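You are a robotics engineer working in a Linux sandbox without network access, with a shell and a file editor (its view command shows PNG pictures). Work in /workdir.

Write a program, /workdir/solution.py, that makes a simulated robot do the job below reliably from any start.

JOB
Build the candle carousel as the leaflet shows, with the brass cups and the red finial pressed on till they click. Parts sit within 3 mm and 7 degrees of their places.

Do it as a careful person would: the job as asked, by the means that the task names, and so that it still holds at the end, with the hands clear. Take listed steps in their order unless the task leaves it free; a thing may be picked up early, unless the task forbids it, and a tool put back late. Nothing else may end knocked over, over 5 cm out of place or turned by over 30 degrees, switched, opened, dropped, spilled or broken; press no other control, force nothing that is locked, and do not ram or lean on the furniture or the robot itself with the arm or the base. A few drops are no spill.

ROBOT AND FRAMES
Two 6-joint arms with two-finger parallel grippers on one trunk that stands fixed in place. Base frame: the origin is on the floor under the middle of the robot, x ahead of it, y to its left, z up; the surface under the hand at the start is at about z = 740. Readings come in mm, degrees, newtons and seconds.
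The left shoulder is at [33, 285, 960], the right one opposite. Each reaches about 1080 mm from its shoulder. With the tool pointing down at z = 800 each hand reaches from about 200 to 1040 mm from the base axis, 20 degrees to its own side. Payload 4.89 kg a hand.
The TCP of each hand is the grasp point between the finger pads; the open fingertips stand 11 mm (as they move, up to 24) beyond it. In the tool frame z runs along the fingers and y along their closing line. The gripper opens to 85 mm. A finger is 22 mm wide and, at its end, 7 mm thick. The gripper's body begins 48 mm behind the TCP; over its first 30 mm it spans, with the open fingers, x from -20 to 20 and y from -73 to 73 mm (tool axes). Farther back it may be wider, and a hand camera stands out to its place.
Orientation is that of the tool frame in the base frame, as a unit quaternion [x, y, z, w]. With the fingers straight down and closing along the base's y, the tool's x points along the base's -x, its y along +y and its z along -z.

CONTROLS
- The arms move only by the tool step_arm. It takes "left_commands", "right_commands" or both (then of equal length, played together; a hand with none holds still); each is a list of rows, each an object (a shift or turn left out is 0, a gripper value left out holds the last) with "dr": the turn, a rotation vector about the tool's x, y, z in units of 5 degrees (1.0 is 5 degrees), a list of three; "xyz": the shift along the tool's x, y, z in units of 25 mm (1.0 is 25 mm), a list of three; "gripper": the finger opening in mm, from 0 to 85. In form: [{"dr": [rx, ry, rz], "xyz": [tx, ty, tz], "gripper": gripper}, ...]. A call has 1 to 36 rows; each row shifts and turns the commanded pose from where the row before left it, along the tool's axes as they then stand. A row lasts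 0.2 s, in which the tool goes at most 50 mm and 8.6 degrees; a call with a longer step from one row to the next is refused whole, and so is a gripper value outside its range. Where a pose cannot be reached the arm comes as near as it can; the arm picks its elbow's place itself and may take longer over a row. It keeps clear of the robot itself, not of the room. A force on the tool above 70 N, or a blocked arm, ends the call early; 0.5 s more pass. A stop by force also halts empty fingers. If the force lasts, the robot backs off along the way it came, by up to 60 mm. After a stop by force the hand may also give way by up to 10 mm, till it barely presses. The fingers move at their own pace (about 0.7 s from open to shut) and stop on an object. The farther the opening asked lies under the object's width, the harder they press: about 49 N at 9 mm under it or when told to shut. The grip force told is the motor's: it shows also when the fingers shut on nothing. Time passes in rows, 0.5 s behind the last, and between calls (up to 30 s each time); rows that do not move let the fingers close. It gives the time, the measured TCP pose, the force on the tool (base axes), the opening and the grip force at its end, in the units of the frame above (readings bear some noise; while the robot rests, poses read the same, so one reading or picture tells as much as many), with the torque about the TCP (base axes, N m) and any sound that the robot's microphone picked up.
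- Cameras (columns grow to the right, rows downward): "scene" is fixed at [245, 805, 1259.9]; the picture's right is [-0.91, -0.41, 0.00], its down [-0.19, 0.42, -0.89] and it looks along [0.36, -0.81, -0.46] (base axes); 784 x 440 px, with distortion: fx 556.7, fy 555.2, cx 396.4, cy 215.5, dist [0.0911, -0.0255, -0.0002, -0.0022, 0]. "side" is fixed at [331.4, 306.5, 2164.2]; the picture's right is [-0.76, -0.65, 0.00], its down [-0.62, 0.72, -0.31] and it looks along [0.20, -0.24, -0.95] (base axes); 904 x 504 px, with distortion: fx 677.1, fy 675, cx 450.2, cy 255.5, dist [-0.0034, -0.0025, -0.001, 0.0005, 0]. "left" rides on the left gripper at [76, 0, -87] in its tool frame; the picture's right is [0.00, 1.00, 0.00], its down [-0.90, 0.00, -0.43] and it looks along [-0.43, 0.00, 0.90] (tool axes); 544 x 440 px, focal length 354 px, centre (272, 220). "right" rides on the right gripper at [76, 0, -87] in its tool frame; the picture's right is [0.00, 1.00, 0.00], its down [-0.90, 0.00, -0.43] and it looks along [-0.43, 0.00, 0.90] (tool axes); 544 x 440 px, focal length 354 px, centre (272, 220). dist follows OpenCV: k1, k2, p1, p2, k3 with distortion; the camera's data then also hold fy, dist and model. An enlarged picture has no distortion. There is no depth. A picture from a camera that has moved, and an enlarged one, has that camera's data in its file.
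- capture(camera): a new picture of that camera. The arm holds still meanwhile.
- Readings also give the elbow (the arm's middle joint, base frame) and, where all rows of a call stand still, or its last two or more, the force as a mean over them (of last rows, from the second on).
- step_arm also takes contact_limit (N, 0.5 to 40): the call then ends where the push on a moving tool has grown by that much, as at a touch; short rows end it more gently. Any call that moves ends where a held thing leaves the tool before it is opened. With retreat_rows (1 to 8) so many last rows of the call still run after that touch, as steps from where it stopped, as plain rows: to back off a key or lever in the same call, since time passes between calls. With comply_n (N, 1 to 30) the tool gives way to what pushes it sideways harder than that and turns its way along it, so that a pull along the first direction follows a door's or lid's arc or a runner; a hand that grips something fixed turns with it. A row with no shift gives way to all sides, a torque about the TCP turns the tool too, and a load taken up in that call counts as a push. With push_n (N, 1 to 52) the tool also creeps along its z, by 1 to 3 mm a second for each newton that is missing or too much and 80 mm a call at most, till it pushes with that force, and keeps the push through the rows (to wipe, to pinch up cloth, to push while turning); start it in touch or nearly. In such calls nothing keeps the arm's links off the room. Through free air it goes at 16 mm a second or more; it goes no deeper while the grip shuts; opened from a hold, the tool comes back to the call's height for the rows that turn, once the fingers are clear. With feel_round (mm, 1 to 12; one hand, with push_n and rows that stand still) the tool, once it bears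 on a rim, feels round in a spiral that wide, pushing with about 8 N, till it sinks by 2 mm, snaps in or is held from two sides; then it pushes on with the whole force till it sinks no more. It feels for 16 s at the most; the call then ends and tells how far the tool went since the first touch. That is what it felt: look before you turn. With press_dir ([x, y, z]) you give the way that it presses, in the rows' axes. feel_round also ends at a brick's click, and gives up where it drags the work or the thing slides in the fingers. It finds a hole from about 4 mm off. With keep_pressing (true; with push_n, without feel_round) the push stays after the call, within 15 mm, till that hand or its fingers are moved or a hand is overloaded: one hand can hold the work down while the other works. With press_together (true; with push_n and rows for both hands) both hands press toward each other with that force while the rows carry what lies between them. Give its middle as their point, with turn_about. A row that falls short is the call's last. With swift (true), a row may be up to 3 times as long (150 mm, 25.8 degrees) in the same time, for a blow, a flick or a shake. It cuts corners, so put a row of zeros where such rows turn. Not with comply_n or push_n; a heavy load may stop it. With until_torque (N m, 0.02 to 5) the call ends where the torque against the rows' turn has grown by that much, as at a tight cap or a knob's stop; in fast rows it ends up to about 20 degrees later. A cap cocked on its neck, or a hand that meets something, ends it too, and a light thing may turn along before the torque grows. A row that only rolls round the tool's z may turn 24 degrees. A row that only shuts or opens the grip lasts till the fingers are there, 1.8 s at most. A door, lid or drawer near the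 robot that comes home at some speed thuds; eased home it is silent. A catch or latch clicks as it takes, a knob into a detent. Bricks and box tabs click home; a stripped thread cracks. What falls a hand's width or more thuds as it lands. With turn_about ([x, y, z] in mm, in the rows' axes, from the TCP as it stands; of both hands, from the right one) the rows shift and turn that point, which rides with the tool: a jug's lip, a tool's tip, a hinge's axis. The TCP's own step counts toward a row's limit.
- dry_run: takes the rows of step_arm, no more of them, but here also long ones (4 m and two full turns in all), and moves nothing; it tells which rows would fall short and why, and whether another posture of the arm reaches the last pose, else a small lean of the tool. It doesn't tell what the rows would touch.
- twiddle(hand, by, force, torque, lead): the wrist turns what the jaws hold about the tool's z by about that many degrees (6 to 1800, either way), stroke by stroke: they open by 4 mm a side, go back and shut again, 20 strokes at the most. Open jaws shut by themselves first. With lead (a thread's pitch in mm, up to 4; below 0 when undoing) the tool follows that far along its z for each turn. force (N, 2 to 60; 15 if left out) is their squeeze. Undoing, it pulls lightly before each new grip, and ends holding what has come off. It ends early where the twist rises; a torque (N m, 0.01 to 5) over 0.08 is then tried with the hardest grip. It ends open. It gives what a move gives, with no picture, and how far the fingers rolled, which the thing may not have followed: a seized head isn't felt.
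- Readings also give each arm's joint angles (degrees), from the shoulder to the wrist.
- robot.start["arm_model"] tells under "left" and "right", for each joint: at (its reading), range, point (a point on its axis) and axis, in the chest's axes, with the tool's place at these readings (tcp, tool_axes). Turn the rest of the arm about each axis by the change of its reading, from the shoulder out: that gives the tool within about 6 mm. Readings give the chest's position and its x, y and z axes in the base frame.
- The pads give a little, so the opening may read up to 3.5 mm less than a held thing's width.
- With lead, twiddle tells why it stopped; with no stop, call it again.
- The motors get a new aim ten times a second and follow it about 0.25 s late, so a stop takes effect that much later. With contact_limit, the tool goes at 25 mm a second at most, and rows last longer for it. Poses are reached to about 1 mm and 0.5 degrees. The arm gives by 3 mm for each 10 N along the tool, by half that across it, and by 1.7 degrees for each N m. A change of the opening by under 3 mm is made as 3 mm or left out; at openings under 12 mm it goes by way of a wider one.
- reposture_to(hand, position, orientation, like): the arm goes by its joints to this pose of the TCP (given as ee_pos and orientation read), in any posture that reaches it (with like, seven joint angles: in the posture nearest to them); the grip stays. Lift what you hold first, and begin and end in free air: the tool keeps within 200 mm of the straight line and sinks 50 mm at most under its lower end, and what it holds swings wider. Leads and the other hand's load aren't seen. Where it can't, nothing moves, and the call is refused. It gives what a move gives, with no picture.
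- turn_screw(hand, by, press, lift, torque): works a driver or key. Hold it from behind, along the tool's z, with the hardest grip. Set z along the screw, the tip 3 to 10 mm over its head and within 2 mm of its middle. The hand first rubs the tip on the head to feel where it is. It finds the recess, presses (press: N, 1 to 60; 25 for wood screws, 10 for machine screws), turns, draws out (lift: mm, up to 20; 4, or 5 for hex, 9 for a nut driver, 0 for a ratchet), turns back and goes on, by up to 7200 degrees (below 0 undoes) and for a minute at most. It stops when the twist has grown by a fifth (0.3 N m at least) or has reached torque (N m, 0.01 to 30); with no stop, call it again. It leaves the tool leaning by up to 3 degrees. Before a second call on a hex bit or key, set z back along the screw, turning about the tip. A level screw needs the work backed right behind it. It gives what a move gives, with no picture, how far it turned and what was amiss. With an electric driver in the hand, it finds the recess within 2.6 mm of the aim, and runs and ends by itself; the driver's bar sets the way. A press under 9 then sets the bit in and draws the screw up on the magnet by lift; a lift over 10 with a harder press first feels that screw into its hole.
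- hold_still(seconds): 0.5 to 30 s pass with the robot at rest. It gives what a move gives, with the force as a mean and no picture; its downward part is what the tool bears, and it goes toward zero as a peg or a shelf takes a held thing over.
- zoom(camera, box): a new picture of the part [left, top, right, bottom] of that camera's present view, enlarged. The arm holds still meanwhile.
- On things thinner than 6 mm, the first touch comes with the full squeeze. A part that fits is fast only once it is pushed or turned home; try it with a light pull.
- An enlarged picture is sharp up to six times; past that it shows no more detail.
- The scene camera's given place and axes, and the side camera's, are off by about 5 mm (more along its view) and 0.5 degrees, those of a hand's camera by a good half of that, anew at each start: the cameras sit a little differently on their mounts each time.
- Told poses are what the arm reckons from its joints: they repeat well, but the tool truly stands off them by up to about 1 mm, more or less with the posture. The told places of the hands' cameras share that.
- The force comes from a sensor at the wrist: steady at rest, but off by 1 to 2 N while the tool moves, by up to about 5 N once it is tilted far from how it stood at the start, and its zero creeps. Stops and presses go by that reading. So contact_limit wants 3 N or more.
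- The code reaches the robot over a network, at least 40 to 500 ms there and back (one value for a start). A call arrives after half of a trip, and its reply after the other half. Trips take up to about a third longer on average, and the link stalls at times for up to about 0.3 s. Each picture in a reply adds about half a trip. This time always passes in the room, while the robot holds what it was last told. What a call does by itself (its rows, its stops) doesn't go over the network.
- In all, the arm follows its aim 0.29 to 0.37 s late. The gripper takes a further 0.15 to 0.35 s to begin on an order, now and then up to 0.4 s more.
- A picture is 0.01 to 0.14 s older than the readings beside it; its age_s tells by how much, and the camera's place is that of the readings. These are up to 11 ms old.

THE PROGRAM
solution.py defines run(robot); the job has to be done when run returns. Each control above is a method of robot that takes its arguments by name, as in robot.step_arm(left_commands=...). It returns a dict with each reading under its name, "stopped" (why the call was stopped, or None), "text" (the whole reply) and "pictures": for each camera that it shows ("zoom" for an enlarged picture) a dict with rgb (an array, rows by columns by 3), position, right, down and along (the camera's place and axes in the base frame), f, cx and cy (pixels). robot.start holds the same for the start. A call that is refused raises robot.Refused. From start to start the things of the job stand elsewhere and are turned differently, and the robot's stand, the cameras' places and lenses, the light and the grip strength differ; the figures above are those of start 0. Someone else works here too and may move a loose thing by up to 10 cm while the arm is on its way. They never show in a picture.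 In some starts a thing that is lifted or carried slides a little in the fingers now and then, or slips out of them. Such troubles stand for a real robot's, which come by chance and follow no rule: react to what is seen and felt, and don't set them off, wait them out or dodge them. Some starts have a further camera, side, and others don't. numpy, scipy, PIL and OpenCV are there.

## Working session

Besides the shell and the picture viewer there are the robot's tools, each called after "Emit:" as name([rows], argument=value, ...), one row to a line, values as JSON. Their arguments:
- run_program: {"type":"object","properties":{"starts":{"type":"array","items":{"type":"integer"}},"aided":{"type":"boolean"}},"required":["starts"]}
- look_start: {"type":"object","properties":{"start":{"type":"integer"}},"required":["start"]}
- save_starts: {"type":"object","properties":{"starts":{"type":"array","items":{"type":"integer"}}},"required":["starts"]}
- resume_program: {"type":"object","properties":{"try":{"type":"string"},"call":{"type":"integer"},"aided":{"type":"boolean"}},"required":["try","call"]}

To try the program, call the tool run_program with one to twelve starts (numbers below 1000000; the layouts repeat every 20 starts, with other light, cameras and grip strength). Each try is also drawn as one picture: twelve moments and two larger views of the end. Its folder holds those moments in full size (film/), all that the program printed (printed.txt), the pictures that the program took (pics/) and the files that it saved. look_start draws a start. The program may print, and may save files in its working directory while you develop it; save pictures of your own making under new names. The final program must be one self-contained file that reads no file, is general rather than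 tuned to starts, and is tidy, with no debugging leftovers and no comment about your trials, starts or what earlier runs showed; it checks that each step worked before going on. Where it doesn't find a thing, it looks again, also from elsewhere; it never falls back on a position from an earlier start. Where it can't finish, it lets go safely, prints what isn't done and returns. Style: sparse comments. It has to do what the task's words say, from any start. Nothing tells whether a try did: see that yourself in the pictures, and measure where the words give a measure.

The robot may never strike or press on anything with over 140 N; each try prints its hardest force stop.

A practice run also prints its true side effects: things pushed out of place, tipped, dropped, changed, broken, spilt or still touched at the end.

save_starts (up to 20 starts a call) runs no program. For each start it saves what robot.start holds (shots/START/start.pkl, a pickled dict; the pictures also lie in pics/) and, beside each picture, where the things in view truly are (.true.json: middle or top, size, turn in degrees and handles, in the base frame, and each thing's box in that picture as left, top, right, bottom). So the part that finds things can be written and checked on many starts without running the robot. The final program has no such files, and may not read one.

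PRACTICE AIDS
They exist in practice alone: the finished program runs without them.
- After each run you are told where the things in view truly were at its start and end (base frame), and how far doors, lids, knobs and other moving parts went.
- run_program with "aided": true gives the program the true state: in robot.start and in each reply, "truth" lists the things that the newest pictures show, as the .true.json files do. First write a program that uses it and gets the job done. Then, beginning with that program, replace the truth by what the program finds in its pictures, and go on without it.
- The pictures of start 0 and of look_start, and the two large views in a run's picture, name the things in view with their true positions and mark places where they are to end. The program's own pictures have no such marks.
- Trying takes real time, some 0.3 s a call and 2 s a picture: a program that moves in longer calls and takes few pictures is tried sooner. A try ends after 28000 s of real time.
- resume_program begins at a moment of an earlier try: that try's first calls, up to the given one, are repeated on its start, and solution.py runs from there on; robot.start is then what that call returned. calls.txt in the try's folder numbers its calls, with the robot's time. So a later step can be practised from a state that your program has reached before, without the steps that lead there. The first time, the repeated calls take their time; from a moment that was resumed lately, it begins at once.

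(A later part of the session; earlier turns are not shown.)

```bash
cd /workdir && cat src/d_vision.py src/e_measure.py
```

```text
# ---------------------------------------------------------------- vision

FOCAL, WIDTH, HEIGHT = 354.0, 544, 440
EDGE_CONTRAST = 0.03
GREY = (-0.5, -0.7), (-0.05, -0.09), (0.05, 0.08)
COLOURS = {  # lowest tints, highest tints, softness
    "red": ((0.4, -0.5), (3, 1), (0.3, 0.2)),
    "green": ((-3, -0.2), (-0.4, 1), (0.3, 0.2)),
    "brass": ((-0.12, 0.38), (0.4, 3), (0.1, 0.2)),
    "pine": ((-0.04, 0.065), (0.22, 0.48), (0.04, 0.07)),
    "white": GREY, "steel": GREY}


def camera_pose(picture):
    u, _, vt = np.linalg.svd(np.stack([picture[k] for k in ("right", "down", "along")], 1))
    return frame(u @ vt, picture["position"])


class View:
    """One picture of a hand's camera, with the table's top at z = 0."""

    def __init__(self, picture, arm, gap):
        self.picture, self.arm, self.gap, self.rgb = picture, arm, gap, picture["rgb"]
        self.f, self.middle = picture["f"], np.array([picture["cx"], picture["cy"]]) - 0.5
        self.holding = [(arm.load.kind.solids, arm.held)] if arm.load else []
        self.calibrate(arm.mount, arm.level)

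    def calibrate(self, mount, level):
        """mount is the camera's true pose in its told one, level the table's told height."""
        told = shift(z=-level) @ camera_pose(self.picture)
        self.tool, self.pose = told @ inverse(CAMERA_ON_TOOL), told @ mount
        self.gripper = (finger_solids(round(self.gap)), self.tool)
        self.load = [(solids, self.tool @ held) for solids, held in self.holding]
        return self

    @property
    def eye(self):
        return self.pose[:3, 3]

    @property
    def projection(self):
        lens = np.array([[self.f, 0, self.middle[0]], [0, self.f, self.middle[1]], [0, 0, 1]])
        return lens @ inverse(self.pose)[:3]

    def pixels(self, points):
        q = carry(inverse(self.pose), points)
        return self.f * q[..., :2] / np.maximum(q[..., 2:], 1.0) + self.middle

    def on_level(self, uv, z):
        """The points at height z that these pixels show."""
        rays = np.c_[(uv - self.middle) / self.f, np.ones(len(uv))] @ self.pose[:3, :3].T
        return self.eye + rays * (z - self.eye[2]) / rays[:, 2:]

    def inside(self, uv, margin=3):
        return np.all((uv > margin) & (uv < np.array(self.rgb.shape[1::-1]) - 1 - margin), -1)

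    def scale(self, point):
        """Pixels to the millimetre at that point."""
        return self.f / max(carry(inverse(self.pose), point)[2], 1.0)

    def coarseness(self, point):
        return max(1, round(self.scale(point)))

    def sample(self, image, uv):
        uv = np.asarray(uv, np.float32)
        return cv2.remap(image, uv[..., 0], uv[..., 1], cv2.INTER_LINEAR,
                         borderMode=cv2.BORDER_REPLICATE)

    @cached_property
    def opponent(self):
        """Brightness and two stressed colour differences."""
        mix = np.array([[1 / 3, 1 / 3, 1 / 3], [1.3, -1.3, 0], [0.6, 0.6, -1.2]], np.float32)
        return cv2.GaussianBlur(self.rgb.astype(np.float32) @ mix.T, (0, 0), 0.9)

    @cached_property
    def tints(self):
        """Red over green and green over blue, measured against the table's own."""
        logs = np.log(cv2.GaussianBlur(self.rgb.astype(np.float32), (0, 0), 0.8) + 12)
        tints = logs[..., :2] - logs[..., 1:]
        uv = self.pixels(np.mgrid[350:800:10, -350:450:10, 0:1].reshape(3, -1).T)
        u, v = uv[self.inside(uv)].astype(int).T
        return tints - np.median(tints[v, u][self.unmasked([self.gripper])[v, u] > 0], 0)

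    def coloured(self, colour):
        """How well each pixel matches a colour, 0 to 1."""
        low, high, soft = np.array(COLOURS[colour], np.float32)
        return np.clip(np.minimum(self.tints - low, high - self.tints) / soft + 0.5, 0, 1).prod(2)

    def unmasked(self, bodies):
        """1 where a pixel shows none of the bodies."""
        mask = np.ones(self.rgb.shape[:2], np.float32)
        for solids, pose in bodies:
            for solid in solids:
                corners = cv2.convexHull(self.pixels(carry(pose, solid.corners)).round().astype(np.int32))
                cv2.fillConvexPoly(mask, corners, 0)
        return cv2.erode(mask, np.ones((5, 5)))

    @lru_cache(maxsize=16)
    def edge_maps(self, shrink):
        """Edge strength, 0 to 1, for eight directions of the normal."""
        image = cv2.resize(self.opponent, None, fx=1 / shrink, fy=1 / shrink,
                           interpolation=cv2.INTER_AREA)
        level = cv2.GaussianBlur(image[..., 0], (0, 0), 2)[..., None] + 25
        gx, gy = (cv2.Scharr(image, -1, *order) / (32 * level) for order in ((1, 0), (0, 1)))
        across = [np.linalg.norm(gx * np.cos(a) + gy * np.sin(a), axis=2).astype(np.float32)
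                  for a in np.arange(8) * np.pi / 8]
        maps = [np.maximum(across[k] - across[k - 4], 0) ** 2 for k in range(8)]
        return [cv2.GaussianBlur(m / (m + (1.3 * EDGE_CONTRAST) ** 2), (0, 0), 0.7) for m in maps]

    def trace(self, solids, pose, others=(), spacing=5.0):
        """The visible edges of a body: their rows, pixels, normals and rim flags."""
        eye = carry(inverse(pose), self.eye)
        step = spacing / self.scale(carry(pose, solids[0].centre))
        rows = np.concatenate([solid.outline(eye, step) for solid in solids])
        rows = rows[self.inside(self.pixels(carry(pose, rows[:, :3])))]
        lifted = carry(pose, rows[:, :3] + 0.1 * rows[:, 6:9])
        rows = rows[~hidden(lifted, self.eye, [(solids, pose), self.gripper, *others])]
        uv = self.pixels(carry(pose, rows[:, :3]))
        along = unit(self.pixels(carry(pose, rows[:, :3] + 0.01 * rows[:, 3:6])) - uv)
        return rows, uv, along[:, ::-1] * [1, -1], rows[:, 9] > 0

    def nearest_edges(self, uv, normals, reach):
        """For each pixel, the offset along its normal of the best edge, and its strength."""
        steps = np.arange(-int(2 * reach) - 3, int(2 * reach) + 4) / 2
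        line = uv[:, None] + normals[:, None] * steps[:, None]
        side = (normals[:, ::-1] * [1.5, -1.5])[:, None]
        colours = sum(self.sample(self.opponent, line + k * side) for k in (-1, 0, 1)) / 3
        slope = np.linalg.norm(colours[:, 2:] - colours[:, :-2], axis=2)
        slope /= colours[..., 0].mean(1, keepdims=True) + 25
        before, here, after, steps = slope[:, :-2], slope[:, 1:-1], slope[:, 2:], steps[2:-2]
        strength = here ** 2 / (here ** 2 + EDGE_CONTRAST ** 2) * ((here >= before) & (here > after))
        best = np.arange(len(uv)), np.argmax(strength * np.exp(-(steps / reach) ** 2), 1)
        bend = np.minimum(before - 2 * here + after, -1e-9)[best]
        return steps[best[1]] + np.clip((before - after)[best] / bend, -1, 1) / 4, strength[best]

    def best_shift(self, uv, normals, rim, reach):
        """The shift in pixels that lays an outline best on the picture's edges."""
        shrink = 2 if reach > 12 else 1
        scores = shift_scores(self.edge_maps(shrink), (uv + 0.5) / shrink - 0.5, normals, rim,
                              int(np.ceil(reach / shrink)))
        peak = np.unravel_index(scores.argmax(), scores.shape)
        return (np.array(peak[::-1]) - len(scores) // 2) * shrink


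def shift_scores(maps, uv, normals, rim, reach):
    scores = np.zeros((2 * reach + 1, 2 * reach + 1), np.float32)
    bins = np.round(np.arctan2(normals[:, 1], normals[:, 0]) * 8 / np.pi).astype(int) % 8
    weights = np.where(rim, 1.0, 0.6)
    height, width = maps[0].shape
    for (u, v), k, weight in zip(np.round(uv).astype(int) - reach, bins, weights):
        left, top = max(u, 0), max(v, 0)
        right, bottom = min(u + 2 * reach + 1, width), min(v + 2 * reach + 1, height)
        if left < right and top < bottom:
            scores[top - v:bottom - v, left - u:right - u] += weight * maps[k][top:bottom, left:right]
    return scores / max(weights.sum(), 1)


@dataclass
class Fit:
    x: np.ndarray
    spread: np.ndarray
    support: float
    count: int


def fit_edges(scene, x, prior, reaches=(6, 4, 2.5, 2)):
    """Refines parameters x; scene(x) lists (view, solids, pose, other bodies).

    Outlines may swell a little all round, so that blur isn't taken for nearness.
    """
    x, weight = np.array(x, float), 1 / np.r_[prior, 0.08] ** 2
    for reach in reaches:
        items = scene(x)
        rows, uv, normals, rim = zip(*(view.trace(*body) for view, *body in items))
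        if sum(map(len, rows)) < 12:
            return Fit(x, np.array(prior, float), 0.0, 0)
        found = [item[0].nearest_edges(a, b, reach) for item, a, b in zip(items, uv, normals) if len(a)]
        offsets, strength = (np.concatenate(column) for column in zip(*found))
        uv, normals, rim = (np.concatenate(column) for column in (uv, normals, rim))
        slopes = []
        for *nudge, swell in np.eye(len(x) + 1) * 0.02:
            nudged = [view.pixels(carry(pose, r[:, :3] + swell * r[:, 9:] * r[:, 6:9]))
                      for (view, _, pose, _), r in zip(scene(x + nudge), rows)]
            slopes.append(np.sum((np.concatenate(nudged) - uv) * normals, 1) / 0.02)
        slopes, change = np.array(slopes), np.zeros(len(x) + 1)
        kind = np.where(rim, 1.0, 0.6)
        for _ in range(8):
            miss = offsets - change @ slopes
            trust = 0.25 * kind * strength / (1 + (miss / (0.35 * reach)) ** 2) ** 2
            normal = (slopes * trust) @ slopes.T + np.diag(weight)
            change = np.linalg.solve(normal, (slopes * trust) @ offsets - weight * np.r_[x, 0])
        x = x + change[:-1]
    support = np.sum(kind * strength * (np.abs(miss) < 1.5)) / kind.sum()
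    return Fit(x, np.sqrt(np.diag(np.linalg.inv(normal)))[:-1], float(support), len(miss))


def fit_body(views, solids, posed, prior, search, others=()):
    """Fits posed(x) to the views, first trying shifts of up to search mm in the first."""
    x, view = np.zeros(len(prior)), views[0]
    rows, uv, normals, rim = view.trace(solids, posed(x), others)
    if search and len(rows) >= 12:
        points = rows[:, :3]
        reach = min(search * view.scale(carry(posed(x), points.mean(0))), 160)
        wanted = view.best_shift(uv, normals, rim, reach)
        slopes = np.array([(view.pixels(carry(posed(nudge), points)) - uv).ravel() / 0.02
                           for nudge in np.eye(len(x)) * 0.02])
        x = np.linalg.solve(slopes @ slopes.T / len(points) + np.diag(4 / np.square(prior)),
                            slopes @ np.tile(wanted, len(points)) / len(points))
    return fit_edges(lambda x: [(v, solids, posed(x), others) for v in views], x, prior)


# ---------------------------------------------------------------- measuring

def nudged(pose, x):
    """The pose shifted by x[:3] and turned about its origin by x[3:], in base axes."""
    return spun(moved(pose, x[:3]), *x[3:6])


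def outline_scores(view, solids, pose, others, reach=1):
    """How well an outline lies on the picture's edges at each shift, on pixels of about a millimetre or more."""
    shrink = view.coarseness(carry(pose, solids[0].centre))
    _, uv, normals, rim = view.trace(solids, pose, others, spacing=2.0 * shrink)
    scores = shift_scores(view.edge_maps(shrink), (uv + 0.5) / shrink - 0.5, normals, rim, reach)
    return scores * len(uv) / (len(uv) + 10)


def best_turn(views, kind, pose, others=()):
    """The pose turned about its own axis so that its marks match the pictures."""
    def match(twist):
        score = sum(outline_scores(view, kind.marks, pose @ turn(z=twist), others).max() for view in views)
        return score * (1 - abs(twist) / 1000)

    return pose @ turn(z=max(np.arange(-kind.period / 2, kind.period / 2, 150 / kind.radius), key=match))


def measure(views, kind, pose, others=(), search=0.0, height=0.7, tilt=0.1, spin=None):
    """Refines a part's pose; height, tilt and spin say how unsure these are."""
    if spin is None:
        spin = 3.0 if kind.period else 0.01
    prior = [5, 5, height, tilt, tilt, spin]
    fit = fit_body(views, kind.solids, lambda x: nudged(pose, x), prior, search, others)
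    return nudged(pose, fit.x), fit


def measure_lying(views, kind, pose, others, search):
    """As measure, for a part on its side that may point either way and rest at any of its tilts."""
    middle, level = carry(pose, UP * kind.height / 2) * [1, 1, 0], carry(pose, kind.cloud)[:, 2].min()
    reach, best = int(search * views[0].scale(middle)) + 1, (pose, 0.0)
    for tilt, ahead in product(kind.lies, heading(pose[:3, 2]) + np.array([0, 180])):
        poses = [moved(kind.resting(tilt, ahead + yaw, level), middle) for yaw in range(-30, 31, 10)]
        start = max(poses, key=lambda p: sum(outline_scores(view, kind.solids, p, others, reach).max()
                                             for view in views))
        fitted, fit = measure(views, kind, start, others, search, height=2, tilt=3, spin=12)
        best = max(best, (fitted, fit.support), key=lambda option: option[1])
    return best


def measure_anyhow(views, kind, places, others):
    """Likely poses of a part that may lean any way and whose middle is at one of the places."""
    centre, core, starts = places.mean(0), kind.core, []
    steps = [np.round((view.pixels(places) - view.pixels(centre)) / view.coarseness(centre)).astype(int)
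             for view in views]
    count = int(np.clip(core.height * 5, 150, 600))
    for index in range(count):
        axis = turn(z=137.5 * index) @ turn(y=np.degrees(np.arccos(1 - (2 * index + 1) / count)))
        pose, total = shift(*centre) @ axis @ shift(z=-core.height / 2), 0
        for view, step in zip(views, steps):
            reach = np.abs(step).max()
            total = total + outline_scores(view, core.solids, pose, [], reach)[tuple(step.T[::-1] + reach)]
        starts.append((total.max(), moved(pose, places[total.argmax()] - centre)))
    for _, pose in sorted(starts, key=lambda start: -start[0])[:10]:
        for _ in range(2):
            pose, _ = measure(views, core, pose, others, height=4, tilt=8, spin=8)
        if kind.period:
            pose, _ = measure(views, kind, best_turn(views, kind, pose, others), others, height=2, tilt=2)
        yield pose


def grain(view, points):
    """The wood's grain at a grid of points, evened out for light."""
    image = np.log(view.sample(view.opponent, view.pixels(points))[..., 0] + 10)
    return cv2.GaussianBlur(image, (0, 0), 1) - cv2.GaussianBlur(image, (0, 0), 6)


def patch_offset(patch, area):
    """Where a patch lies in a larger area, from its middle; None if that is unclear."""
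    scores = cv2.matchTemplate(area, patch, cv2.TM_CCOEFF_NORMED)
    row, column = np.unravel_index(scores[1:-1, 1:-1].argmax(), np.subtract(scores.shape, 2))
    s = scores[row:row + 3, column:column + 3]
    twist = (s[2, 2] + s[0, 0] - s[0, 2] - s[2, 0]) / 4
    bend = -np.array([[s[1] @ [1, -2, 1], twist], [twist, s[:, 1] @ [1, -2, 1]]])
    if s[1, 1] < 0.7 or np.linalg.eigvalsh(bend)[0] < 0.001:
        return None
    slope = np.array([s[1, 2] - s[1, 0], s[2, 1] - s[0, 1]]) / 2
    return np.array([column, row]) + 1 - len(scores) // 2 + np.linalg.solve(bend, slope)


def camera_mount(views, base):
    """How the camera sits on the hand, such that all views agree on the base's grain; or None."""
    steps = np.arange(-200, 201) / 2
    grid = carry(base, np.stack([*np.meshgrid(steps, steps), np.full((401, 401), BASE_TOP)], -1))
    spots = [(i, j) for i in range(75, 326, 25) for j in range(75, 326, 25)
             if 60 < np.hypot(i - 200, j - 200) < 132]

    def mounted(x):
        return [view.calibrate(frame(turn(*x[3:])[:3, :3], x[:3]), view.arm.level) for view in views]

    def misses(x):
        places = np.array([view.on_level(uv, BASE_TOP) for view, uv in zip(mounted(x), pixels)])
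        return (places - places.mean(0))[..., :2].ravel()

    x = np.zeros(6)
    for reach in (44, 24):
        images, matches = [grain(view, grid) for view in mounted(x)], []
        for i, j in spots:
            offsets = [patch_offset(images[0][i - 20:i + 21, j - 20:j + 21],
                                    image[i - reach:i + reach + 1, j - reach:j + reach + 1]) for image in images]
            if all(offset is not None for offset in offsets):
                matches.append([view.pixels(grid[i, j] + base[:3, :2] @ offset / 2)
                                for view, offset in zip(views, offsets)])
        if len(matches) < 8:
            return None
        pixels = np.swapaxes(matches, 0, 1)
        x = least_squares(misses, x, loss="soft_l1", f_scale=0.2).x
    return frame(turn(*x[3:])[:3, :3], x[:3]) if np.median(np.abs(misses(x))) < 0.3 else None
```

```bash
cd /workdir && cat src/f_arm.py src/g_bench.py src/h_find.py
```

```text
# ---------------------------------------------------------------- arms

DOWN = frame(np.diag([-1.0, 1.0, -1.0]))
TABLE = 740.0
NEAREST_WRIST, RIGHTMOST_WRIST, FARTHEST = 170.0, -560.0, 980.0
STILL = {"xyz": [0, 0, 0]}


class Trouble(Exception):
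    """A step went wrong in a way that a fresh look and another try may mend."""


def pointing(position, yaw):
    return shift(*position) @ turn(z=yaw) @ DOWN


def rotation_vector(matrix):
    return Rotation.from_matrix(matrix[:3, :3]).as_rotvec(degrees=True)


def lean_of(axis):
    """The rotation vector that tips the vertical onto the axis."""
    return unit(np.cross(UP, axis)) * angle_between(UP, axis)


def lean_and_yaw(tool):
    lean = lean_of(-tool[:3, 2])
    return lean, heading(-(turn(*-lean) @ tool)[:3, 0])


def plumb(tool):
    return pointing(tool[:3, 3], lean_and_yaw(tool)[1])


class Chain:
    """The arm's kinematics, without its dummy joint."""

    USED = [0, 1, 3, 4, 5, 6]

    def __init__(self, model, chest):
        self.home, self.limits, points, axes = (np.array(model[key], float)[self.USED]
                                                for key in ("at", "range", "point", "axis"))
        self.points, self.axes = carry(chest, points), unit(axes @ chest[:3, :3].T)
        u, _, vt = np.linalg.svd(np.array(model["tool_axes"]).T)
        self.tool = chest @ frame(u @ vt, model["tcp"])

    def forward(self, q):
        turns = Rotation.from_rotvec(self.axes * (q - self.home)[:, None], degrees=True).as_matrix()
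        pose, points, axes = np.eye(4), [], []
        for point, axis, rotation in zip(self.points, self.axes, turns):
            points.append(carry(pose, point))
            axes.append(pose[:3, :3] @ axis)
            pose = pose @ frame(rotation, point - rotation @ point)
        return pose @ self.tool, np.array(points), np.array(axes)

    def solve(self, goal, q):
        """Joint angles near q that reach the goal with room to spare, or None."""
        for _ in range(25):
            pose, points, axes = self.forward(q)
            error = np.r_[(goal - pose)[:3, 3] / 300, np.radians(rotation_vector(goal @ inverse(pose)))]
            if np.abs(error).max() < 2e-3:
                spare = np.minimum(q - self.limits[:, 0], self.limits[:, 1] - q)
                bent = q[2] > 16 and abs(np.sin(np.radians(q[4]))) > 0.3
                return q if spare.min() > 4 and bent else None
            jacobian = np.c_[np.cross(axes, pose[:3, 3] - points) / 300, axes]
            step = jacobian @ np.linalg.solve(jacobian.T @ jacobian + 1e-4 * np.eye(6), error)
            q = q + np.degrees(step * min(1, 0.5 / np.abs(step).max()))
        return None


class Arm:
    """Poses are kept in the frame of the camera's told pose, which the pictures share."""

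    def __init__(self, robot, side):
        start = robot.start
        self.robot, self.side, self.reply = robot, side, start
        chest = frame(np.array(start["chest axes"]).T, start["chest position"])
        self.chain = Chain(start["arm_model"][side], shift(z=-TABLE) @ chest)
        self.mount, self.level, self.bias = np.eye(4), TABLE, -TABLE * UP
        self.aim = self.tool
        self.home = self.tool, np.array(self.reading("joint angles"))[Chain.USED]
        self.load, self.held, self.width = None, None, 0.0
        self.looks, self.snapped = 0, False

    def reading(self, name):
        return self.reply[f"{self.side}_{name}"]

    @property
    def tool(self):
        return frame(Rotation.from_quat(self.reading("orientation")).as_matrix(),
                     self.reading("ee_pos") + self.bias)

    @property
    def gap(self):
        return float(np.clip(self.reading("finger_gap"), 0, 85))

    @property
    def emptied(self):
        return self.gap < self.width - 5

    @property
    def force(self):
        return np.array(self.reply.get(f"{self.side}_mean force", self.reading("force")))

    def outward(self, tool):
        """The yaw at which the wrist is in the middle of its turn."""
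        offset = tool[:2, 3] - self.chain.points[0, :2]
        aside = np.degrees(np.arcsin(min(1, 135 / np.linalg.norm(offset))))
        return heading(offset) + aside * np.sign(self.chain.points[0, 1])

    def twist(self, tool):
        return abs(wrap(lean_and_yaw(tool)[1] - self.outward(tool)))

    def between(self, start, goal, fractions):
        """Poses on the straight way, turning the way round that the wrist can."""
        ends = []
        for tool in (start, goal):
            lean, yaw = lean_and_yaw(tool)
            ends.append(np.r_[tool[:3, 3], lean, self.outward(tool) + wrap(yaw - self.outward(tool))])
        a, b = ends
        return [spun(pointing(v[:3], v[6]), *v[3:6]) for v in a + np.outer(fractions, b - a)]

    def leg(self, start, goal, pace=40.0, eased=True):
        poses = [start] + self.between(start, goal, np.arange(1, 5) / 4)
        swing = sum(np.linalg.norm(rotation_vector(a.T @ b)) for a, b in zip(poses, poses[1:]))
        length = max(np.linalg.norm((goal - start)[:3, 3]) / pace, swing / 7.5)
        count = max(1, int(np.ceil(length * (1.5 if eased else 1))))
        s = np.arange(1, count + 1) / count
        return self.between(start, goal, s * s * (3 - 2 * s) if eased else s)

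    def links(self, tool):
        """Points along the forearm and the wrist at this pose, or None if it is out of reach."""
        start, q = self.home
        for pose in self.between(start, tool, (0.35, 0.7, 1)):
            q = self.chain.solve(pose, q)
            if q is None:
                return None
        joints = self.chain.forward(q)[1][2:]
        if joints[1:, 0].min() < NEAREST_WRIST or joints[:, 1].min() < RIGHTMOST_WRIST:
            return None
        elbow, first, second, _ = joints
        return np.r_[np.linspace(elbow, first, 14), np.linspace(first, second, 5),
                     np.linspace(second, carry(tool, (0, 0, -245)), 4)]

    def within_reach(self, tool):
        """The pose, drawn toward the shoulder if it is too far out."""
        inward = unit((self.chain.points[0] - tool[:3, 3]) * [1, 1, 0])
        poses = (moved(tool, inward * way) for way in range(0, 160, 10))
        return next((pose for pose in poses if self.links(pose) is not None), tool)

    def send(self, rows, **options):
        self.reply = self.robot.step_arm(**{f"{self.side}_commands": rows}, **options)
        self.snapped |= "snap" in self.reply.get("heard", "")
        return self.reply["stopped"]

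    def rows(self, poses):
        steps = [inverse(a) @ b for a, b in zip([self.aim] + poses, poses)]
        return [{"xyz": (step[:3, 3] / 25).tolist(), "dr": (rotation_vector(step) / 5).tolist()}
                for step in steps]

    def follow(self, poses, gap=None, **options):
        """Runs through the poses; gives why it was stopped, or None."""
        for first in range(0, len(poses), 36):
            rows = self.rows(poses[first:first + 36])
            if gap is not None:
                rows[0]["gripper"] = float(gap)
            stopped = self.send(rows, **options)
            self.aim = self.tool if stopped else poses[first:first + 36][-1]
            if self.load and self.emptied:
                raise Trouble(f"the {self.load.kind.name} has slipped out")
            if stopped:
                return stopped
        return None

    def move(self, *waypoints, gap=None, pace=40.0, rest=2):
        poses = []
        for start, goal in zip((self.aim, *waypoints), waypoints):
            if np.abs(goal - start).max() > 1e-3:
                poses += self.leg(start, goal, pace) + [goal]
        stopped = self.follow(poses + [waypoints[-1]] * max(rest, not poses), gap)
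        miss = np.linalg.norm((self.tool - self.aim)[:3, 3])
        if stopped or miss > 6:
            self.aim = self.tool
            raise Trouble(f"the {self.side} arm did not get there ({stopped or f'{miss:.0f} mm off'})")
        if rest:
            self.aim, = self.between(self.aim, self.tool, [0.3])

    def feel(self, goal, limit, pace):
        """Goes straight to the goal, pace mm a row; tells whether it was stopped on the way."""
        start = self.aim
        stopped = self.follow(self.leg(start, goal, pace, eased=False), contact_limit=limit)
        if stopped:
            way = unit((goal - start)[:3, 3])
            self.aim = moved(start, way * (way @ (self.aim - start)[:3, 3]))
        return bool(stopped)

    def sink(self, depth, limit, pace):
        return self.feel(raised(self.aim, -depth), limit, pace)

    def press(self, force):
        """Pushes down in steps, yielding sideways, till the force or a snap comes; then eases off."""
        for _ in range(14):
            push = self.force
            if self.snapped or push[2] > force:
                break
            goal = moved(self.aim, [*(0.1 * push[:2]), -min(4, 0.4 * (force - push[2]) + 0.5)])
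            if self.follow([goal] * 4):
                break
        self.follow(self.leg(self.aim, raised(self.aim, (self.tool - self.aim)[2, 3]), 6))

    def grip(self, gap):
        self.send([{**STILL, "gripper": float(np.clip(gap, 0, 85))}, STILL, STILL])

    def look(self, centre=None, size=None):
        """A picture; enlarged, if given a point and the size in mm to show round it."""
        if centre is None:
            picture = self.robot.capture(camera=self.side)["pictures"][self.side]
        else:
            x, y, depth = carry(inverse(self.tool @ CAMERA_ON_TOOL @ self.mount), centre)
            full = np.array([WIDTH, HEIGHT])
            half = full / 2 * np.clip(size * FOCAL / depth / HEIGHT, 1 / 6, 1)
            middle = np.clip(full / 2 + np.array([x, y]) * FOCAL / depth, half, full - half)
            frame_box = np.r_[middle - half, middle + half].tolist()
            picture = self.robot.zoom(camera=self.side, box=frame_box)["pictures"]["zoom"]
        view = View(picture, self, self.gap)
        self.looks += 1
        self.rebase((view.tool - self.tool)[:3, 3] / self.looks)
        return view

    def rebase(self, change):
        self.bias, self.aim = self.bias + change, moved(self.aim, change)
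# ---------------------------------------------------------------- the bench

ROOMY, LINK_RADIUS = 25.0, 75.0


@dataclass(eq=False)
class Thing:
    """local is its pose on its host, or on the table if it has none."""
    kind: Kind
    local: np.ndarray
    host: object = None
    seat: int = None

    @property
    def pose(self):
        return self.host.pose @ self.local if self.host else self.local

    @pose.setter
    def pose(self, pose):
        self.local = inverse(self.host.pose) @ pose if self.host else pose

    @property
    def tilt(self):
        return angle_between(self.pose[:3, 2], UP)

    @property
    def middle(self):
        return carry(self.pose, UP * self.kind.height / 2)

    @property
    def cloud(self):
        return carry(self.pose, self.kind.cloud)


class Space:
    """Tells how much room an arm has among the given things."""

    def __init__(self, arm, things):
        self.arm = arm
        self.tree = KDTree(np.concatenate([[(0, 0, -1000)]] + [thing.cloud for thing in things]),
                           balanced_tree=False)
        self.slabs = [(thing.kind.solids[:1], thing.pose) for thing in things if thing.kind in (BASE, BLOCK)]

    def distance(self, points, limit):
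        if hidden(points[points[:, 2] < BASE_TOP], 1e5 * UP, self.slabs).any():
            return 0.0
        return min(self.tree.query(points, distance_upper_bound=limit)[0].min(), limit)

    def room(self, tools, gap, loaded=False):
        """The least clearance over the poses, up to ROOMY; negative if one can't be taken."""
        hand, least = hand_cloud(round(gap)), ROOMY
        if loaded and self.arm.load:
            hand = np.r_[hand, carry(self.arm.held, self.arm.load.kind.cloud[::3])]
        for tool in tools:
            links, points = self.arm.links(tool), carry(tool, hand)
            if links is None or points[:, 2].min() < 1 or points[hand[:, 2] < -30, 2].min() < 8:
                return -1.0
            least = min(least, self.distance(points, ROOMY), links[:, 2].min() - LINK_RADIUS,
                        self.distance(links, ROOMY + LINK_RADIUS) - LINK_RADIUS)
            if least < 2:
                break
        return least

    def route(self, goal, gap):
        """Waypoints to the goal, crossing at the lowest height that has room, if need be with the tool plumb."""
        arm, best = self.arm, (0.0, None)
        enough = min(ROOMY, *(self.room([end], gap, True) for end in (arm.aim, goal))) - 2
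        lowest = max(arm.aim[2, 3], goal[2, 3])
        for ends in ((arm.aim, goal), (plumb(arm.aim), plumb(goal))):
            for height in np.arange(lowest, max(480, lowest + 1), 25):
                tops = [arm.within_reach(raised(end, height - end[2, 3])) for end in ends]
                rising, crossing, sinking = (arm.leg(a, b, 20, eased=False)
                                             for a, b in zip([arm.aim, *tops], [*tops, goal]))
                across = self.room(crossing, gap, True)
                if across > best[0] and self.room(rising + sinking, gap, True) >= max(min(enough, 8), 0):
                    best = across, [*tops, goal]
                if best[0] >= ROOMY:
                    return best[1]
        if best[1] is None:
            raise Trouble(f"the {arm.side} arm has no clear way")
        return best[1]
# ---------------------------------------------------------------- finding

CELL, CORNER, CELLS = 4.0, np.array([140.0, -520.0]), (240, 355)
TOPS = {BASE: BASE_TOP, BLOCK: 22.0, TURNTABLE: 8.0}


def probes(kind, stance):
    """Points that should show a kind's colour, and points round them that should not."""
    if kind is LEAFLET:
        ys = np.linspace(-200, 200, 12)
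        return ([(5 + 0.58 * z, y, z) for y in ys for z in (3, 12, 45)],
                [(-10, y, 0) for y in ys] + [(x, y, 0) for x in (5, 15, 25) for y in (-245, -225, 225, 245)])
    solid = kind.solids[0]
    skin = np.random.default_rng(0).permutation(solid.surface(solid.radius / 10))
    points, normals = carry(stance, skin[:, :3]), skin[:, 3:] @ stance[:3, :3].T
    count, margin = 24 + int(solid.radius / 3), min(8 + solid.radius / 4, 25)
    return ((points - 2.5 * normals)[normals[:, 2] > -0.5][:count],
            (points + margin * unit(normals * [1, 1, 0]))[np.abs(normals[:, 2]) < 0.8][:count * 2 // 3])


class Patches:
    """Where the views show a kind's colour that no known thing accounts for."""

    def __init__(self, views, kind, known):
        self.kind, self.views, self.maps, self.slices = kind, views, [], {}
        colour = kind.solids[0].colour
        alike = [([solid for solid in thing.kind.solids
                   if thing.kind is LEAFLET or COLOURS.get(solid.colour) is COLOURS[colour]], thing.pose)
                 for thing in known]
        for view in views:
            free = view.unmasked([view.gripper, *alike])
            if colour == "pine":
                free *= 1 - np.maximum(view.coloured("red"), view.coloured("green"))
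            self.maps.append(np.dstack([view.coloured(colour) * free, free]))

    def slice(self, z):
        """The views laid over one another on a level plane, in half cells."""
        if z not in self.slices:
            plane = [[CELL / 2, 0, CORNER[0]], [0, CELL / 2, CORNER[1]], [0, 0, z], [0, 0, 1]]
            self.slices[z] = sum(cv2.warpPerspective(image, view.projection @ plane, (2 * CELLS[0], 2 * CELLS[1]),
                                                     flags=cv2.INTER_LINEAR | cv2.WARP_INVERSE_MAP)
                                 for view, image in zip(self.views, self.maps))
        return self.slices[z]

    def share(self, points):
        """For each cell, the share of the points that show the colour if set down there."""
        sums = sum(cv2.warpAffine(self.slice(3 * round(z / 3)), np.array([[2, 0, 2 * x / CELL], [0, 2, 2 * y / CELL]]),
                                  CELLS, flags=cv2.INTER_NEAREST | cv2.WARP_INVERSE_MAP) for x, y, z in points)
        return sums[..., 0] / (sums[..., 1] + 0.25 * len(points))

    def score(self, stance):
        inner, outer = probes(self.kind, stance)
        return self.share(inner) - 0.5 * self.share(outer)

    def peaks(self, stances, area, count):
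        """The likeliest poses in the area, each after its score."""
        scores = np.array([self.score(stance) for stance in stances])
        best, which = scores.max(0) * area, scores.argmax(0)
        for _ in range(count):
            row, column = np.unravel_index(best.argmax(), best.shape)
            yield best[row, column], moved(stances[which[row, column]], [*(CORNER + CELL * np.array([column, row])), 0])
            cv2.circle(best, (int(column), int(row)), int((min(self.kind.solids[0].radius, 80) / 2 + 10) / CELL), 0, -1)


def cells_under(points):
    area = np.zeros(CELLS[::-1], np.float32)
    return cv2.fillConvexPoly(area, cv2.convexHull(np.int32((points[:, :2] - CORNER) / CELL + 0.5)), 1)


def stances(kind, known):
    """Sets of poses, one for each way that a thing may rest, each with how likely it is in each cell."""
    table = cells_under(np.array(list(product((600 * (kind is LEAFLET), FARTHEST), (-2000, 2000)))))
    for base in (thing for thing in known if kind.host and thing.kind is BASE):
        offsets = CORNER + CELL * np.indices(CELLS).T - base.pose[:2, 3]
        table *= 1 - np.minimum(np.sum(offsets ** 2, 2) / 1200 ** 2, 0.6)
    yaws = range(0, 180, 15) if kind.period == 180 else [0]
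    yield [turn(z=yaw) @ shift(z=SOCKET * (kind is CANDLE)) for yaw in yaws], table
    if kind.lies:
        yield [kind.resting(kind.lies[0], yaw) for yaw in range(0, 360, 20)], table * (1 if kind is FINIAL else 0.85)
    for thing in (thing for thing in known if kind.host and thing.kind in TOPS):
        level = thing.pose[2, 3] + TOPS[thing.kind]
        area = 0.8 * cells_under(carry(thing.pose, thing.kind.solids[0].corners))
        yield [shift(z=level + up) for up in range(0, 200 if thing.kind is BASE else 1, 10)], area
        if kind.lies:
            yield [kind.resting(kind.lies[0], yaw, level) for yaw in range(0, 360, 20)], area


def examine(views, kind, pose, others):
    """The pose fitted to the views that show it best, and how well their edges bear it out."""
    shown = {view: len(view.trace(kind.solids, pose, others)[0]) for view in views}
    views = [view for view in sorted(views, key=shown.get, reverse=True)[:3] if shown[view] > 6]
    if not views:
        return pose, 0.0
    if pose[2, 2] < 0.8:
        return measure_lying(views, kind, pose, others, search=4 + kind.radius / 8)
    pose, fit = measure(views, kind, pose, others, search=4 + kind.radius / 8, height=2,
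                        spin=1 if kind is LEAFLET else 8)
    if kind.period in (45, 120):
        pose, fit = measure(views, kind, best_turn(views, kind, pose, others), others, height=2)
    return pose, fit.support


def clash(thing, other):
    """Whether the thing would stand in the other one."""
    if thing.kind is other.kind is LEAFLET:
        return apart(thing.pose, other.pose) < 400
    core = thing.kind.solids[0]
    middle = carry(thing.pose, core.centre)
    if other.kind in (LEAFLET, BASE, TURNTABLE):
        return hidden(middle[None], middle + 300 * UP, [(other.kind.solids[:1], other.pose)])[0]
    least = max(18, 0.7 * core.radius) if other.kind is thing.kind else 18 * (other.kind is not BLOCK)
    return np.linalg.norm(carry(other.pose, other.kind.solids[0].centre) - middle) < least


def find(views, kind, count, known, least):
    """Up to count more things of a kind whose colour and outline match by at least so much."""
    patches, others = Patches(views, kind, known), [(thing.kind.solids, thing.pose) for thing in known]
    peaks = [peak for poses, area in stances(kind, known) for peak in patches.peaks(poses, area, count + 5)]
    matches, found = [], []
    for colour, pose in sorted(peaks, key=lambda peak: -peak[0]):
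        if 0.9 * colour < (found[-1][0] if len(found) == count else least):
            break
        if not any(clash(Thing(kind, pose), other) for other in known):
            pose, support = examine(views, kind, pose, others)
            matches.append((support * colour, Thing(kind, pose)))
        found = []
        for score, thing in sorted(matches, key=lambda match: -match[0]):
            taken = known + [other for _, other in found]
            if score > least and len(found) < count and not any(clash(thing, other) for other in taken):
                found.append((score, thing))
    return [thing for _, thing in found]
```

```bash
cd /workdir && cat src/i_grips.py && sed -n 1,330p src/j_task.py
```

```text
# ---------------------------------------------------------------- grips

@dataclass
class Grip:
    """local is the tool's pose in the thing's frame, gap the opening to come with."""
    arm: Arm
    thing: Thing
    local: np.ndarray
    width: float
    gap: float

    @property
    def tool(self):
        return self.thing.pose @ self.local

    @property
    def approach(self):
        return self.arm.between(self.tool, hover(self.thing, self.tool), (0, 0.25, 0.6, 1))


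def hover(thing, tool):
    """The pose, drawn upward along its pads, at which the hand clears the thing."""
    way = unit(UP - tool[2, 1] * tool[:3, 1])
    lowest = carry(tool, hand_cloud(30))[:, 2].min()
    return moved(tool, way * (thing.cloud[:, 2].max() + 15 - lowest) / way[2])


def pinch(thing, tips, slack=1.5):
    """The tool's pose and the width with the fingertips there; None if the pads get no firm hold."""
    x, y, z = carry(inverse(tips) @ thing.pose, thing.kind.core.cloud).T
    near, firm = y[(np.abs(x) < 13) & (z < 2)], y[(np.abs(x) < 8) & (z < -2) & (z > -36)]
    if not len(firm) or np.ptp(near) > min(np.ptp(firm) + slack, 79):
        return None
    return tips @ shift(y=(near.max() + near.min()) / 2, z=-finger_reach(np.ptp(near))), np.ptp(near)


def lowered(thing, poses):
    """Those fingertip poses that close level, each a little lower but clear of what the thing lies on."""
    floor = thing.cloud[:, 2].min()
    return [raised(tips, max(floor + 2.5 + 11 * abs(tips[2, 0]) - tips[2, 3], -4))
            for tips in poses if abs(tips[2, 1]) < 0.05]


def grips(thing):
    """Sets of what pinch gives, the best set first. Pitch is the tool's angle to the thing's axis."""
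    kind, along = thing.kind, turn(z=heading(thing.pose[:3, 2]))
    pose = thing.pose if kind.period else shift(*thing.pose[:3, 3]) @ along @ turn(y=thing.tilt)
    rolls = np.arange(22.5, 360, 45) if kind is FAN else np.arange(0, 360, 15)

    def pitched(heights, pitches):
        return [pose @ shift(z=height) @ turn(z=roll) @ turn(y=pitch) @ DOWN
                for height, pitch, roll in product(heights, pitches, rolls)]

    ends = [shift(*thing.middle) @ along @ turn(z=yaw) @ turn(y=lean) @ DOWN
            for yaw in (-90, 90) for lean in (-20, 0, 20) if 70 < thing.tilt < 115]
    sides = lowered(thing, pitched(kind.waists, np.outer((55, 70, 85, 100, 115, 135), (1, -1)).ravel()))
    others = lowered(thing, pitched(kind.waists, (-155, 155, 180)) + ends)
    for poses in (*(pitched([kind.tips + pitch / 5], {pitch, -pitch}) for pitch in (0, 15, 30)),
                  lowered(thing, pitched(kind.waists[:1], (52, 58))),  # these can stand it up, camera on top
                  sides, others,
                  [moved(tips, unit(tips[:3, 0] * [1, 1, 0]) * aside)
                   for tips in pitched([kind.tips], [0]) + sides + others for aside in (-6, 6)]):
        found = [pinch(thing, tips) for tips in poses if tips[2, 2] < -0.63 and abs(tips[2, 1]) < 0.6]
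        if any(found):
            yield [grip for grip in found if grip]


def rough_grips(thing):
    """Slantwise pinches for a part that lies against something; they hold it or turn it away."""
    for asides in ((0,), (-4, 4), (-8, 8), (-12, 12)):
        poses = [shift(*thing.middle) @ turn(z=yaw) @ shift(x=aside) @ turn(y=lean) @ DOWN
                 for aside, yaw, lean in product(asides, range(0, 360, 10), (0, -20, 20))]
        yield [grip for tips in lowered(thing, poses) if (grip := pinch(thing, tips, slack=20))]


# ---------------------------------------------------------------- the job

OPENING, SQUEEZE, PUSH = 16.0, 10.0, 55.0
SEEN, SURE = 0.45, 0.7
SETBACKS, MOST_STEPS = 12, 120
CONTENTS = {LEAFLET: 2, BASE: 1, FAN: 1, TURNTABLE: 1, CLOCK: 1, BLOCK: 1, CANDLE: 3, TREE: 3, CUP: 3,
            FINIAL: 1, COLUMN: 1, BEARING: 1, DOME: 1}
SURVEY = {"left": [(560, 130), (790, 130), (790, 420), (560, 420)], "right": [(560, -200), (790, -200)]}
SURVEY_SHIFTS = np.array([(0, 0), (-40, 60), (-150, -20), (30, -60), (-100, -130), (-200, 90)])


def viewpoint(point, distance, yaw, lean=0.0):
    """The tool's pose from which the camera has the point in the middle of its picture."""
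    tool = turn(z=yaw) @ turn(y=lean) @ DOWN
    return moved(tool, point - carry(tool @ CAMERA_ON_TOOL, (0, 0, distance)))


def extent(kind):
    return max(2 * kind.radius, 0.8 * kind.height) + 45


def sits(kind, pose, seat):
    miss = inverse(seat) @ pose
    twist = wrap(heading(miss[:3, 0]), kind.period) if kind.period else 0
    return np.linalg.norm(miss[:3, 3]) < 2.8 and angle_between(miss[:3, 2], UP) < 5 and abs(twist) < 5


class Bench:
    """The arms, and what is known of the things on the table."""

    def __init__(self, robot):
        self.robot, self.arms = robot, [Arm(robot, side) for side in ("left", "right")]
        self.things, self.busy, self.views = [], list(self.arms), []
        self.surveys, self.setbacks, self.sought = 0, 0, set()

    def every(self, kind):
        return [thing for thing in self.things if thing.kind is kind]

    def fitted(self, *kinds):
        return [thing for thing in self.things if thing.host and thing.kind in (kinds or STEPS)]

    def bodies(self, *without):
        return [(thing.kind.solids, thing.pose) for thing in self.things if thing not in without]

    def space(self, arm, *without):
        return Space(arm, [thing for thing in self.things if thing not in without])

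    def forget(self, things):
        self.things = [thing for thing in self.things if thing not in things]

    @property
    def base(self):
        if not self.every(BASE):
            raise Trouble("the base is not in sight")
        return self.every(BASE)[0]

    # ------------------------------------------------------------ getting about

    def go(self, arm, goal, gap=None):
        route = self.space(arm).route(goal, max(arm.gap, gap or 0))
        arm.move(*route, gap=gap, pace=25 if arm.load else 40)

    def park(self, arm):
        side = np.sign(arm.chain.points[0, 1])
        self.go(arm, pointing((380, 35 + side * 515, 360), side * 20))
        self.busy.remove(arm)

    def use(self, arm):
        for other in [other for other in self.busy if other is not arm]:
            self.park(other)
        self.busy = [arm]
        return arm

    def handiest(self, point):
        return min(self.arms, key=lambda arm: np.linalg.norm(point - arm.chain.points[0]) - 80 * (arm in self.busy))

    def step_aside(self, arm, tool, gap=None):
        """Goes above and beside a pose, for a view from another angle."""
        space = self.space(arm)
        poses = [arm.within_reach(raised(tool, up) @ shift(y=y)) for up in (40, 80, 130, 0) for y in (-55, 55)]
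        self.go(arm, max(poses, key=lambda pose: min(space.room([pose], gap or arm.gap, True), 18)), gap)

    def circle(self, arm, point, size, stations, count):
        """Up to count views of a point, from those stations (distance, yaw, lean) that have room."""
        views, space, ahead = [], self.space(arm), arm.outward(shift(*point))
        for distance, yaw, lean in stations:
            poses = (viewpoint(point, distance + more, ahead + yaw + twist, lean)
                     for more in (0, 50, -30, 120) for twist in (0, -25, 25))
            pose = next((pose for pose in poses if space.room([pose], 85) >= ROOMY), None)
            if pose is not None and len(views) < count:
                self.go(arm, pose, 85)
                views.append(arm.look(point, size))
        return views

    def look_round(self, point, size, distance, lean):
        stations = [(distance, yaw, tilt) for tilt in (lean, lean + 20) for yaw in (-100, 0, 100, 155, -155)]
        return self.circle(self.use(self.handiest(point)), point, size, stations, 3)

    # ------------------------------------------------------------ looking

    def survey(self):
        """Looks over the table from above, each time from other places."""
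        aside = SURVEY_SHIFTS[self.surveys % len(SURVEY_SHIFTS)]
        self.surveys, self.views, self.sought = self.surveys + 1, [], set()
        for arm in sorted(self.arms, key=lambda arm: arm not in self.busy):
            self.use(arm)
            for spot in SURVEY[arm.side] + aside:
                self.go(arm, arm.within_reach(viewpoint(np.r_[spot, 0], 485, 0, 15)), 85)
                self.views.append(arm.look())
        self.recognise()

    def recognise(self):
        """Lists anew what the last survey shows; what has been fitted stays with the base."""
        views = [view.calibrate(view.arm.mount, view.arm.level) for view in self.views]
        known = []
        for kind, count in CONTENTS.items():
            count -= len(self.fitted(kind))
            found = find(views, kind, count, known, 0.3 if kind.host else 0.15) if count else []
            if kind is BASE and self.every(BASE):
                base = self.base
                shifted = found and apart(found[0].pose, base.pose) > 8
                if shifted:
                    base.pose = moved(base.pose, (found[0].pose - base.pose)[:3, 3] * [1, 1, 0])
                for disc in ([base] if shifted else []) + self.fitted(TURNTABLE):
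                    self.orient([view for view in views if view.inside(view.pixels(base.middle), 30)], disc)
                found = [base] + self.fitted()
            elif not kind.host and self.surveys > 1:
                found = [next((new for new in found if apart(new.pose, old.pose) < 120), old)
                         for old in self.every(kind)] or found
            known += found
        self.things = known

    def orient(self, views, disc):
        """Refines the pose of the base or the turntable by its pegs and what stands on them."""
        riders = [thing for thing in self.fitted(TREE, CUP) if thing.host is disc]
        solids = [Lathe(solid.colour, solid.profile, thing.local[:3, 3])
                  for thing in riders for solid in thing.kind.solids]
        shape = replace(disc.kind, solids=disc.kind.solids + solids, period=360 if riders else 120)
        others = self.bodies(disc, *riders) + [body for view in views for body in view.load]
        if views:
            pose, _ = measure(views, shape.core, disc.pose, others, search=6, height=0.1)
            pose, fit = measure(views, shape, best_turn(views, shape, pose, others), others, height=0.1)
            if fit.support > SEEN:
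                disc.pose = pose

    def inspect(self, arm, thing, earlier=(), **unsure):
        """Looks at a thing from where the arm is and refines its pose; gives the view."""
        view = arm.look(thing.middle, extent(thing.kind))
        pose, fit = measure([view, *earlier], thing.kind, thing.pose, self.bodies(thing) + view.load, **unsure)
        if fit.support < SEEN:
            raise Trouble(f"the {thing.kind.name} is not where it was")
        thing.pose = pose
        return view

    def study(self, thing, known):
        """Looks at a supposed part from three sides and finds how it lies; tells whether it is there."""
        kind, others = thing.kind, [(other.kind.solids, other.pose) for other in known]
        views = self.look_round(thing.middle, extent(kind) + 100, 230, 0)
        places = thing.middle + np.mgrid[-28:29:2, -28:29:2, -28:29:2].reshape(3, -1).T
        for other in known:
            places = places[(np.linalg.norm(places - other.middle, axis=1) > 14) & (places[:, 2] > 4)]

        def support(pose):
            if any(clash(Thing(kind, pose), other) for other in known) or carry(pose, kind.cloud)[:, 2].min() < -4:
                return 0.0
            fits = [measure([view], kind, pose, others, height=0.1)[1] for view in views]
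            return sum(fit.support * fit.count for fit in fits) / (sum(fit.count for fit in fits) + 20)

        if len(views) < 2:
            return False
        poses = [measure(views, kind, raised(thing.pose, up), others, search=8, height=3, tilt=3, spin=8)[0]
                 for up in (0, -14)]
        if max(map(support, poses)) < SURE:
            poses += measure_anyhow(views, kind, places, others)
        thing.pose = max(poses, key=lambda pose: support(pose) + pose[2, 2] / 50)
        return support(thing.pose) > SEEN

    def seek(self, kind):
        """Studies the likeliest places of the survey till all loose parts of a kind are made sure of."""
        self.sought.add(kind)
        known = [thing for thing in self.things if thing.host or thing.kind is not kind]
        missing = CONTENTS[kind] - len(self.fitted(kind))
        supposed = find(self.views, kind, missing + 3, known, 0.1)
        self.things = known + supposed
        for thing in supposed:
            if missing and self.study(thing, known):
                known, missing = known + [thing], missing - 1
        self.things = known

    def review(self):
        """Looks round the carousel; gives the parts that most views don't show in their places."""
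        votes, top = Counter(), max(thing.cloud[:, 2].max() for thing in self.fitted())
        for view in self.look_round(carry(self.base.pose, UP * top / 2), 220 + top / 3, 260 + top / 2, -15):
            for disc in [self.base] + self.fitted(TURNTABLE):
                self.orient([view], disc)
            for thing in self.fitted(TREE, CANDLE, COLUMN, FAN):
                seat = thing.host.pose @ thing.kind.seats[thing.seat]
                pose, fit = measure([view], thing.kind, seat, self.bodies(thing), search=2, height=0.2, tilt=1)
                if fit.count > 25:
                    votes[thing] += 1 if fit.support > SEEN and sits(thing.kind, pose, seat) else -1
        return [thing for thing, vote in votes.items() if vote < 0]

    def calibrate(self, arm):
        """Feels the base's height, then finds how the camera sits from several views of it."""
        self.use(arm)
        base = self.base
        ahead = arm.outward(base.pose)
        self.go(arm, arm.within_reach(viewpoint(carry(base.pose, UP * BASE_TOP), 300, ahead)), 85)
        self.inspect(arm, base, search=20, height=5)
        base.pose = raised(base.pose, -base.pose[2, 3])
        top = carry(base.pose, UP * BASE_TOP)

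        spots = [carry(base.pose @ turn(z=60) @ seat, UP * finger_reach(0)) for seat in thirds(52, BASE_TOP)]
        spot = min(spots, key=lambda spot: np.linalg.norm(spot - arm.chain.points[0]))
        touch = pointing(spot, ahead + wrap(heading(spot - top) - ahead, 180))
        self.go(arm, raised(touch, 20), 0)
        if not arm.sink(35, 4, 2):
            raise Trouble("the base's top wasn't felt")
        arm.press(3)
        rise = (arm.tool - touch)[2, 3]
        arm.level += rise
        arm.rebase(-rise * UP)
        arm.move(raised(arm.aim, 50), rest=0)

        stations = (400, 0, 0), (260, 0, 0), (260, -115, 0), (260, 115, 0), (330, 0, -22), (330, 0, 22)
        views = self.circle(arm, top, 235, stations, 6)
        mount = camera_mount(views, base.pose) if len(views) >= 4 else None
        pose, fit = measure(views, BASE, base.pose, self.bodies(base), search=8, height=0.01)
        if mount is None or fit.support < 0.6:
            raise Trouble("the views of the base don't agree")
        arm.mount, base.pose = mount, pose

    def check_hold(self, arm):
        """Looks how the load sits in the fingers; a slide straight down is the likeliest change."""
        kind, held = arm.load.kind, arm.held
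        view = arm.look(carry(arm.tool @ held, UP * kind.height / 2), extent(kind))

        def attempt(prior, tilt=0):
            def slid(x):
                return shift(x[0], x[3], x[1]) @ turn(y=tilt + x[2]) @ held

            fit = fit_body([view], kind.solids, lambda x: view.tool @ slid(x), prior, 10, self.bodies())
            return fit.support - 0.06 * (prior[0] > 1) - abs(tilt) / 300, slid(fit.x)

        attempts = [attempt([0.2, 5, 0.2, 0.3]), attempt([3, 4, 4, 0.3])]
        if max(support for support, _ in attempts) < 0.6:
            attempts += [attempt([3, 4, 4, 0.3], tilt) for tilt in range(-32, 33, 8) if tilt]
        support, held = max(attempts, key=lambda attempt: attempt[0])
        if support < SEEN:
            raise Trouble(f"the {kind.name} is askew in the fingers")
        change, arm.held = np.linalg.norm(carry(held, kind.cloud) - carry(arm.held, kind.cloud), axis=1), held
        return change.max() > 1.2


class Builder(Bench):
    def __init__(self, robot):
        super().__init__(robot)
        self.uncalibrated, self.area = self.arms[::-1], None
        self.lost, self.reviewed = True, False

    # ------------------------------------------------------------ taking up and putting down

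    def choose(self, things, goal=None, without=()):
        """The grip on one of the things that leaves the most room; None if there is none."""
        for opening, ways in ((OPENING, grips), (7, grips), (9, rough_grips)):
            options = []
            for arm, thing in product(self.arms, things):
                delivers = goal is None or arm.links(pointing(goal[:3, 3] + 100 * UP, arm.outward(goal))) is not None
                space = self.space(arm, thing, *without)
                far = np.linalg.norm((thing.pose[:3, 3] - arm.chain.points[0])[:2])
                for rank, pinches in enumerate(ways(thing)):
                    before = len(options)
                    for tool, width in pinches:
                        grip = Grip(arm, thing, inverse(thing.pose) @ tool, width, min(round(width + opening), 85))
                        room = space.room(grip.approach, grip.gap)
                        cost = 12 * rank + 30 * (not delivers) + far / 100 + arm.twist(tool) / 60
                        if room > 0.5 + opening / 8:
                            options.append((min(room, 15) - cost, grip))
                    if len(options) > before:
                        break
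            for _, grip in sorted(options, key=lambda option: -option[0])[:8]:
                with suppress(Trouble):
                    self.space(grip.arm, *without).route(grip.approach[-1], grip.gap)
                    return grip
        return None

    def obstacles(self, thing, spared):
        """Parts that bar a grip on the thing and come away without force, undoing as few steps as possible."""
        near = [other for other in self.things if other.kind.host and other not in (thing, *spared)
                and not (other.host and other.kind.clicks) and apart(other.pose, thing.pose) < 250]
        stages = {other: STEPS.index(other.kind) if other.host else len(STEPS) for other in near}
        for stage in sorted(set(stages.values()), reverse=True):
            away = sorted((other for other in near if stages[other] >= stage), key=stages.get, reverse=True)
            grip = self.choose([thing], without=away)
            if grip:
                return [other for other in away if Space(grip.arm, [other]).room(grip.approach, grip.gap) < 3] or away
        return []

    def set_aside(self, thing, spared=()):
        """Puts a part on a free spot, after what stands on it or bars the way to it."""
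        while riders := [other for other in self.things if other.host is thing]:
            self.set_aside(max(riders, key=lambda rider: rider.middle[2]), spared)
        while not (grip := self.choose([thing])):
            obstacles = self.obstacles(thing, spared)
            if not obstacles or len(spared) > 3:
                raise Trouble(f"there is no room to grip the {thing.kind.name}")
            self.set_aside(obstacles[0], (thing, *spared))
        self.set_down(self.take(grip))

    def take(self, grip, lift=25):
        arm, thing = self.use(grip.arm), grip.thing
        name, unsure = thing.kind.name, dict(tilt=1.5, spin=8) if thing.tilt > 3 else {}
        self.step_aside(arm, hover(thing, grip.tool), grip.gap)
        view = self.inspect(arm, thing, search=14, height=3, **unsure)
        self.go(arm, hover(thing, grip.tool))
        self.inspect(arm, thing, [view], search=6, height=3, **unsure)
        arm.move(hover(thing, grip.tool), rest=0)
        if arm.feel(grip.tool, 5, 5):
            raise Trouble(f"the fingers met something at the {name}")
        arm.grip(grip.width - SQUEEZE)
        if not max(grip.width - 8, 4) < arm.gap < grip.width + 3:
            raise Trouble(f"the {name} is not between the fingers")
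        if arm.gap < grip.width - 2:
            arm.grip(arm.gap - SQUEEZE)
        with suppress(Trouble):
            self.inspect(arm, thing, search=4, **unsure)
        self.things.remove(thing)
        thing.local, thing.host = thing.pose, None
```

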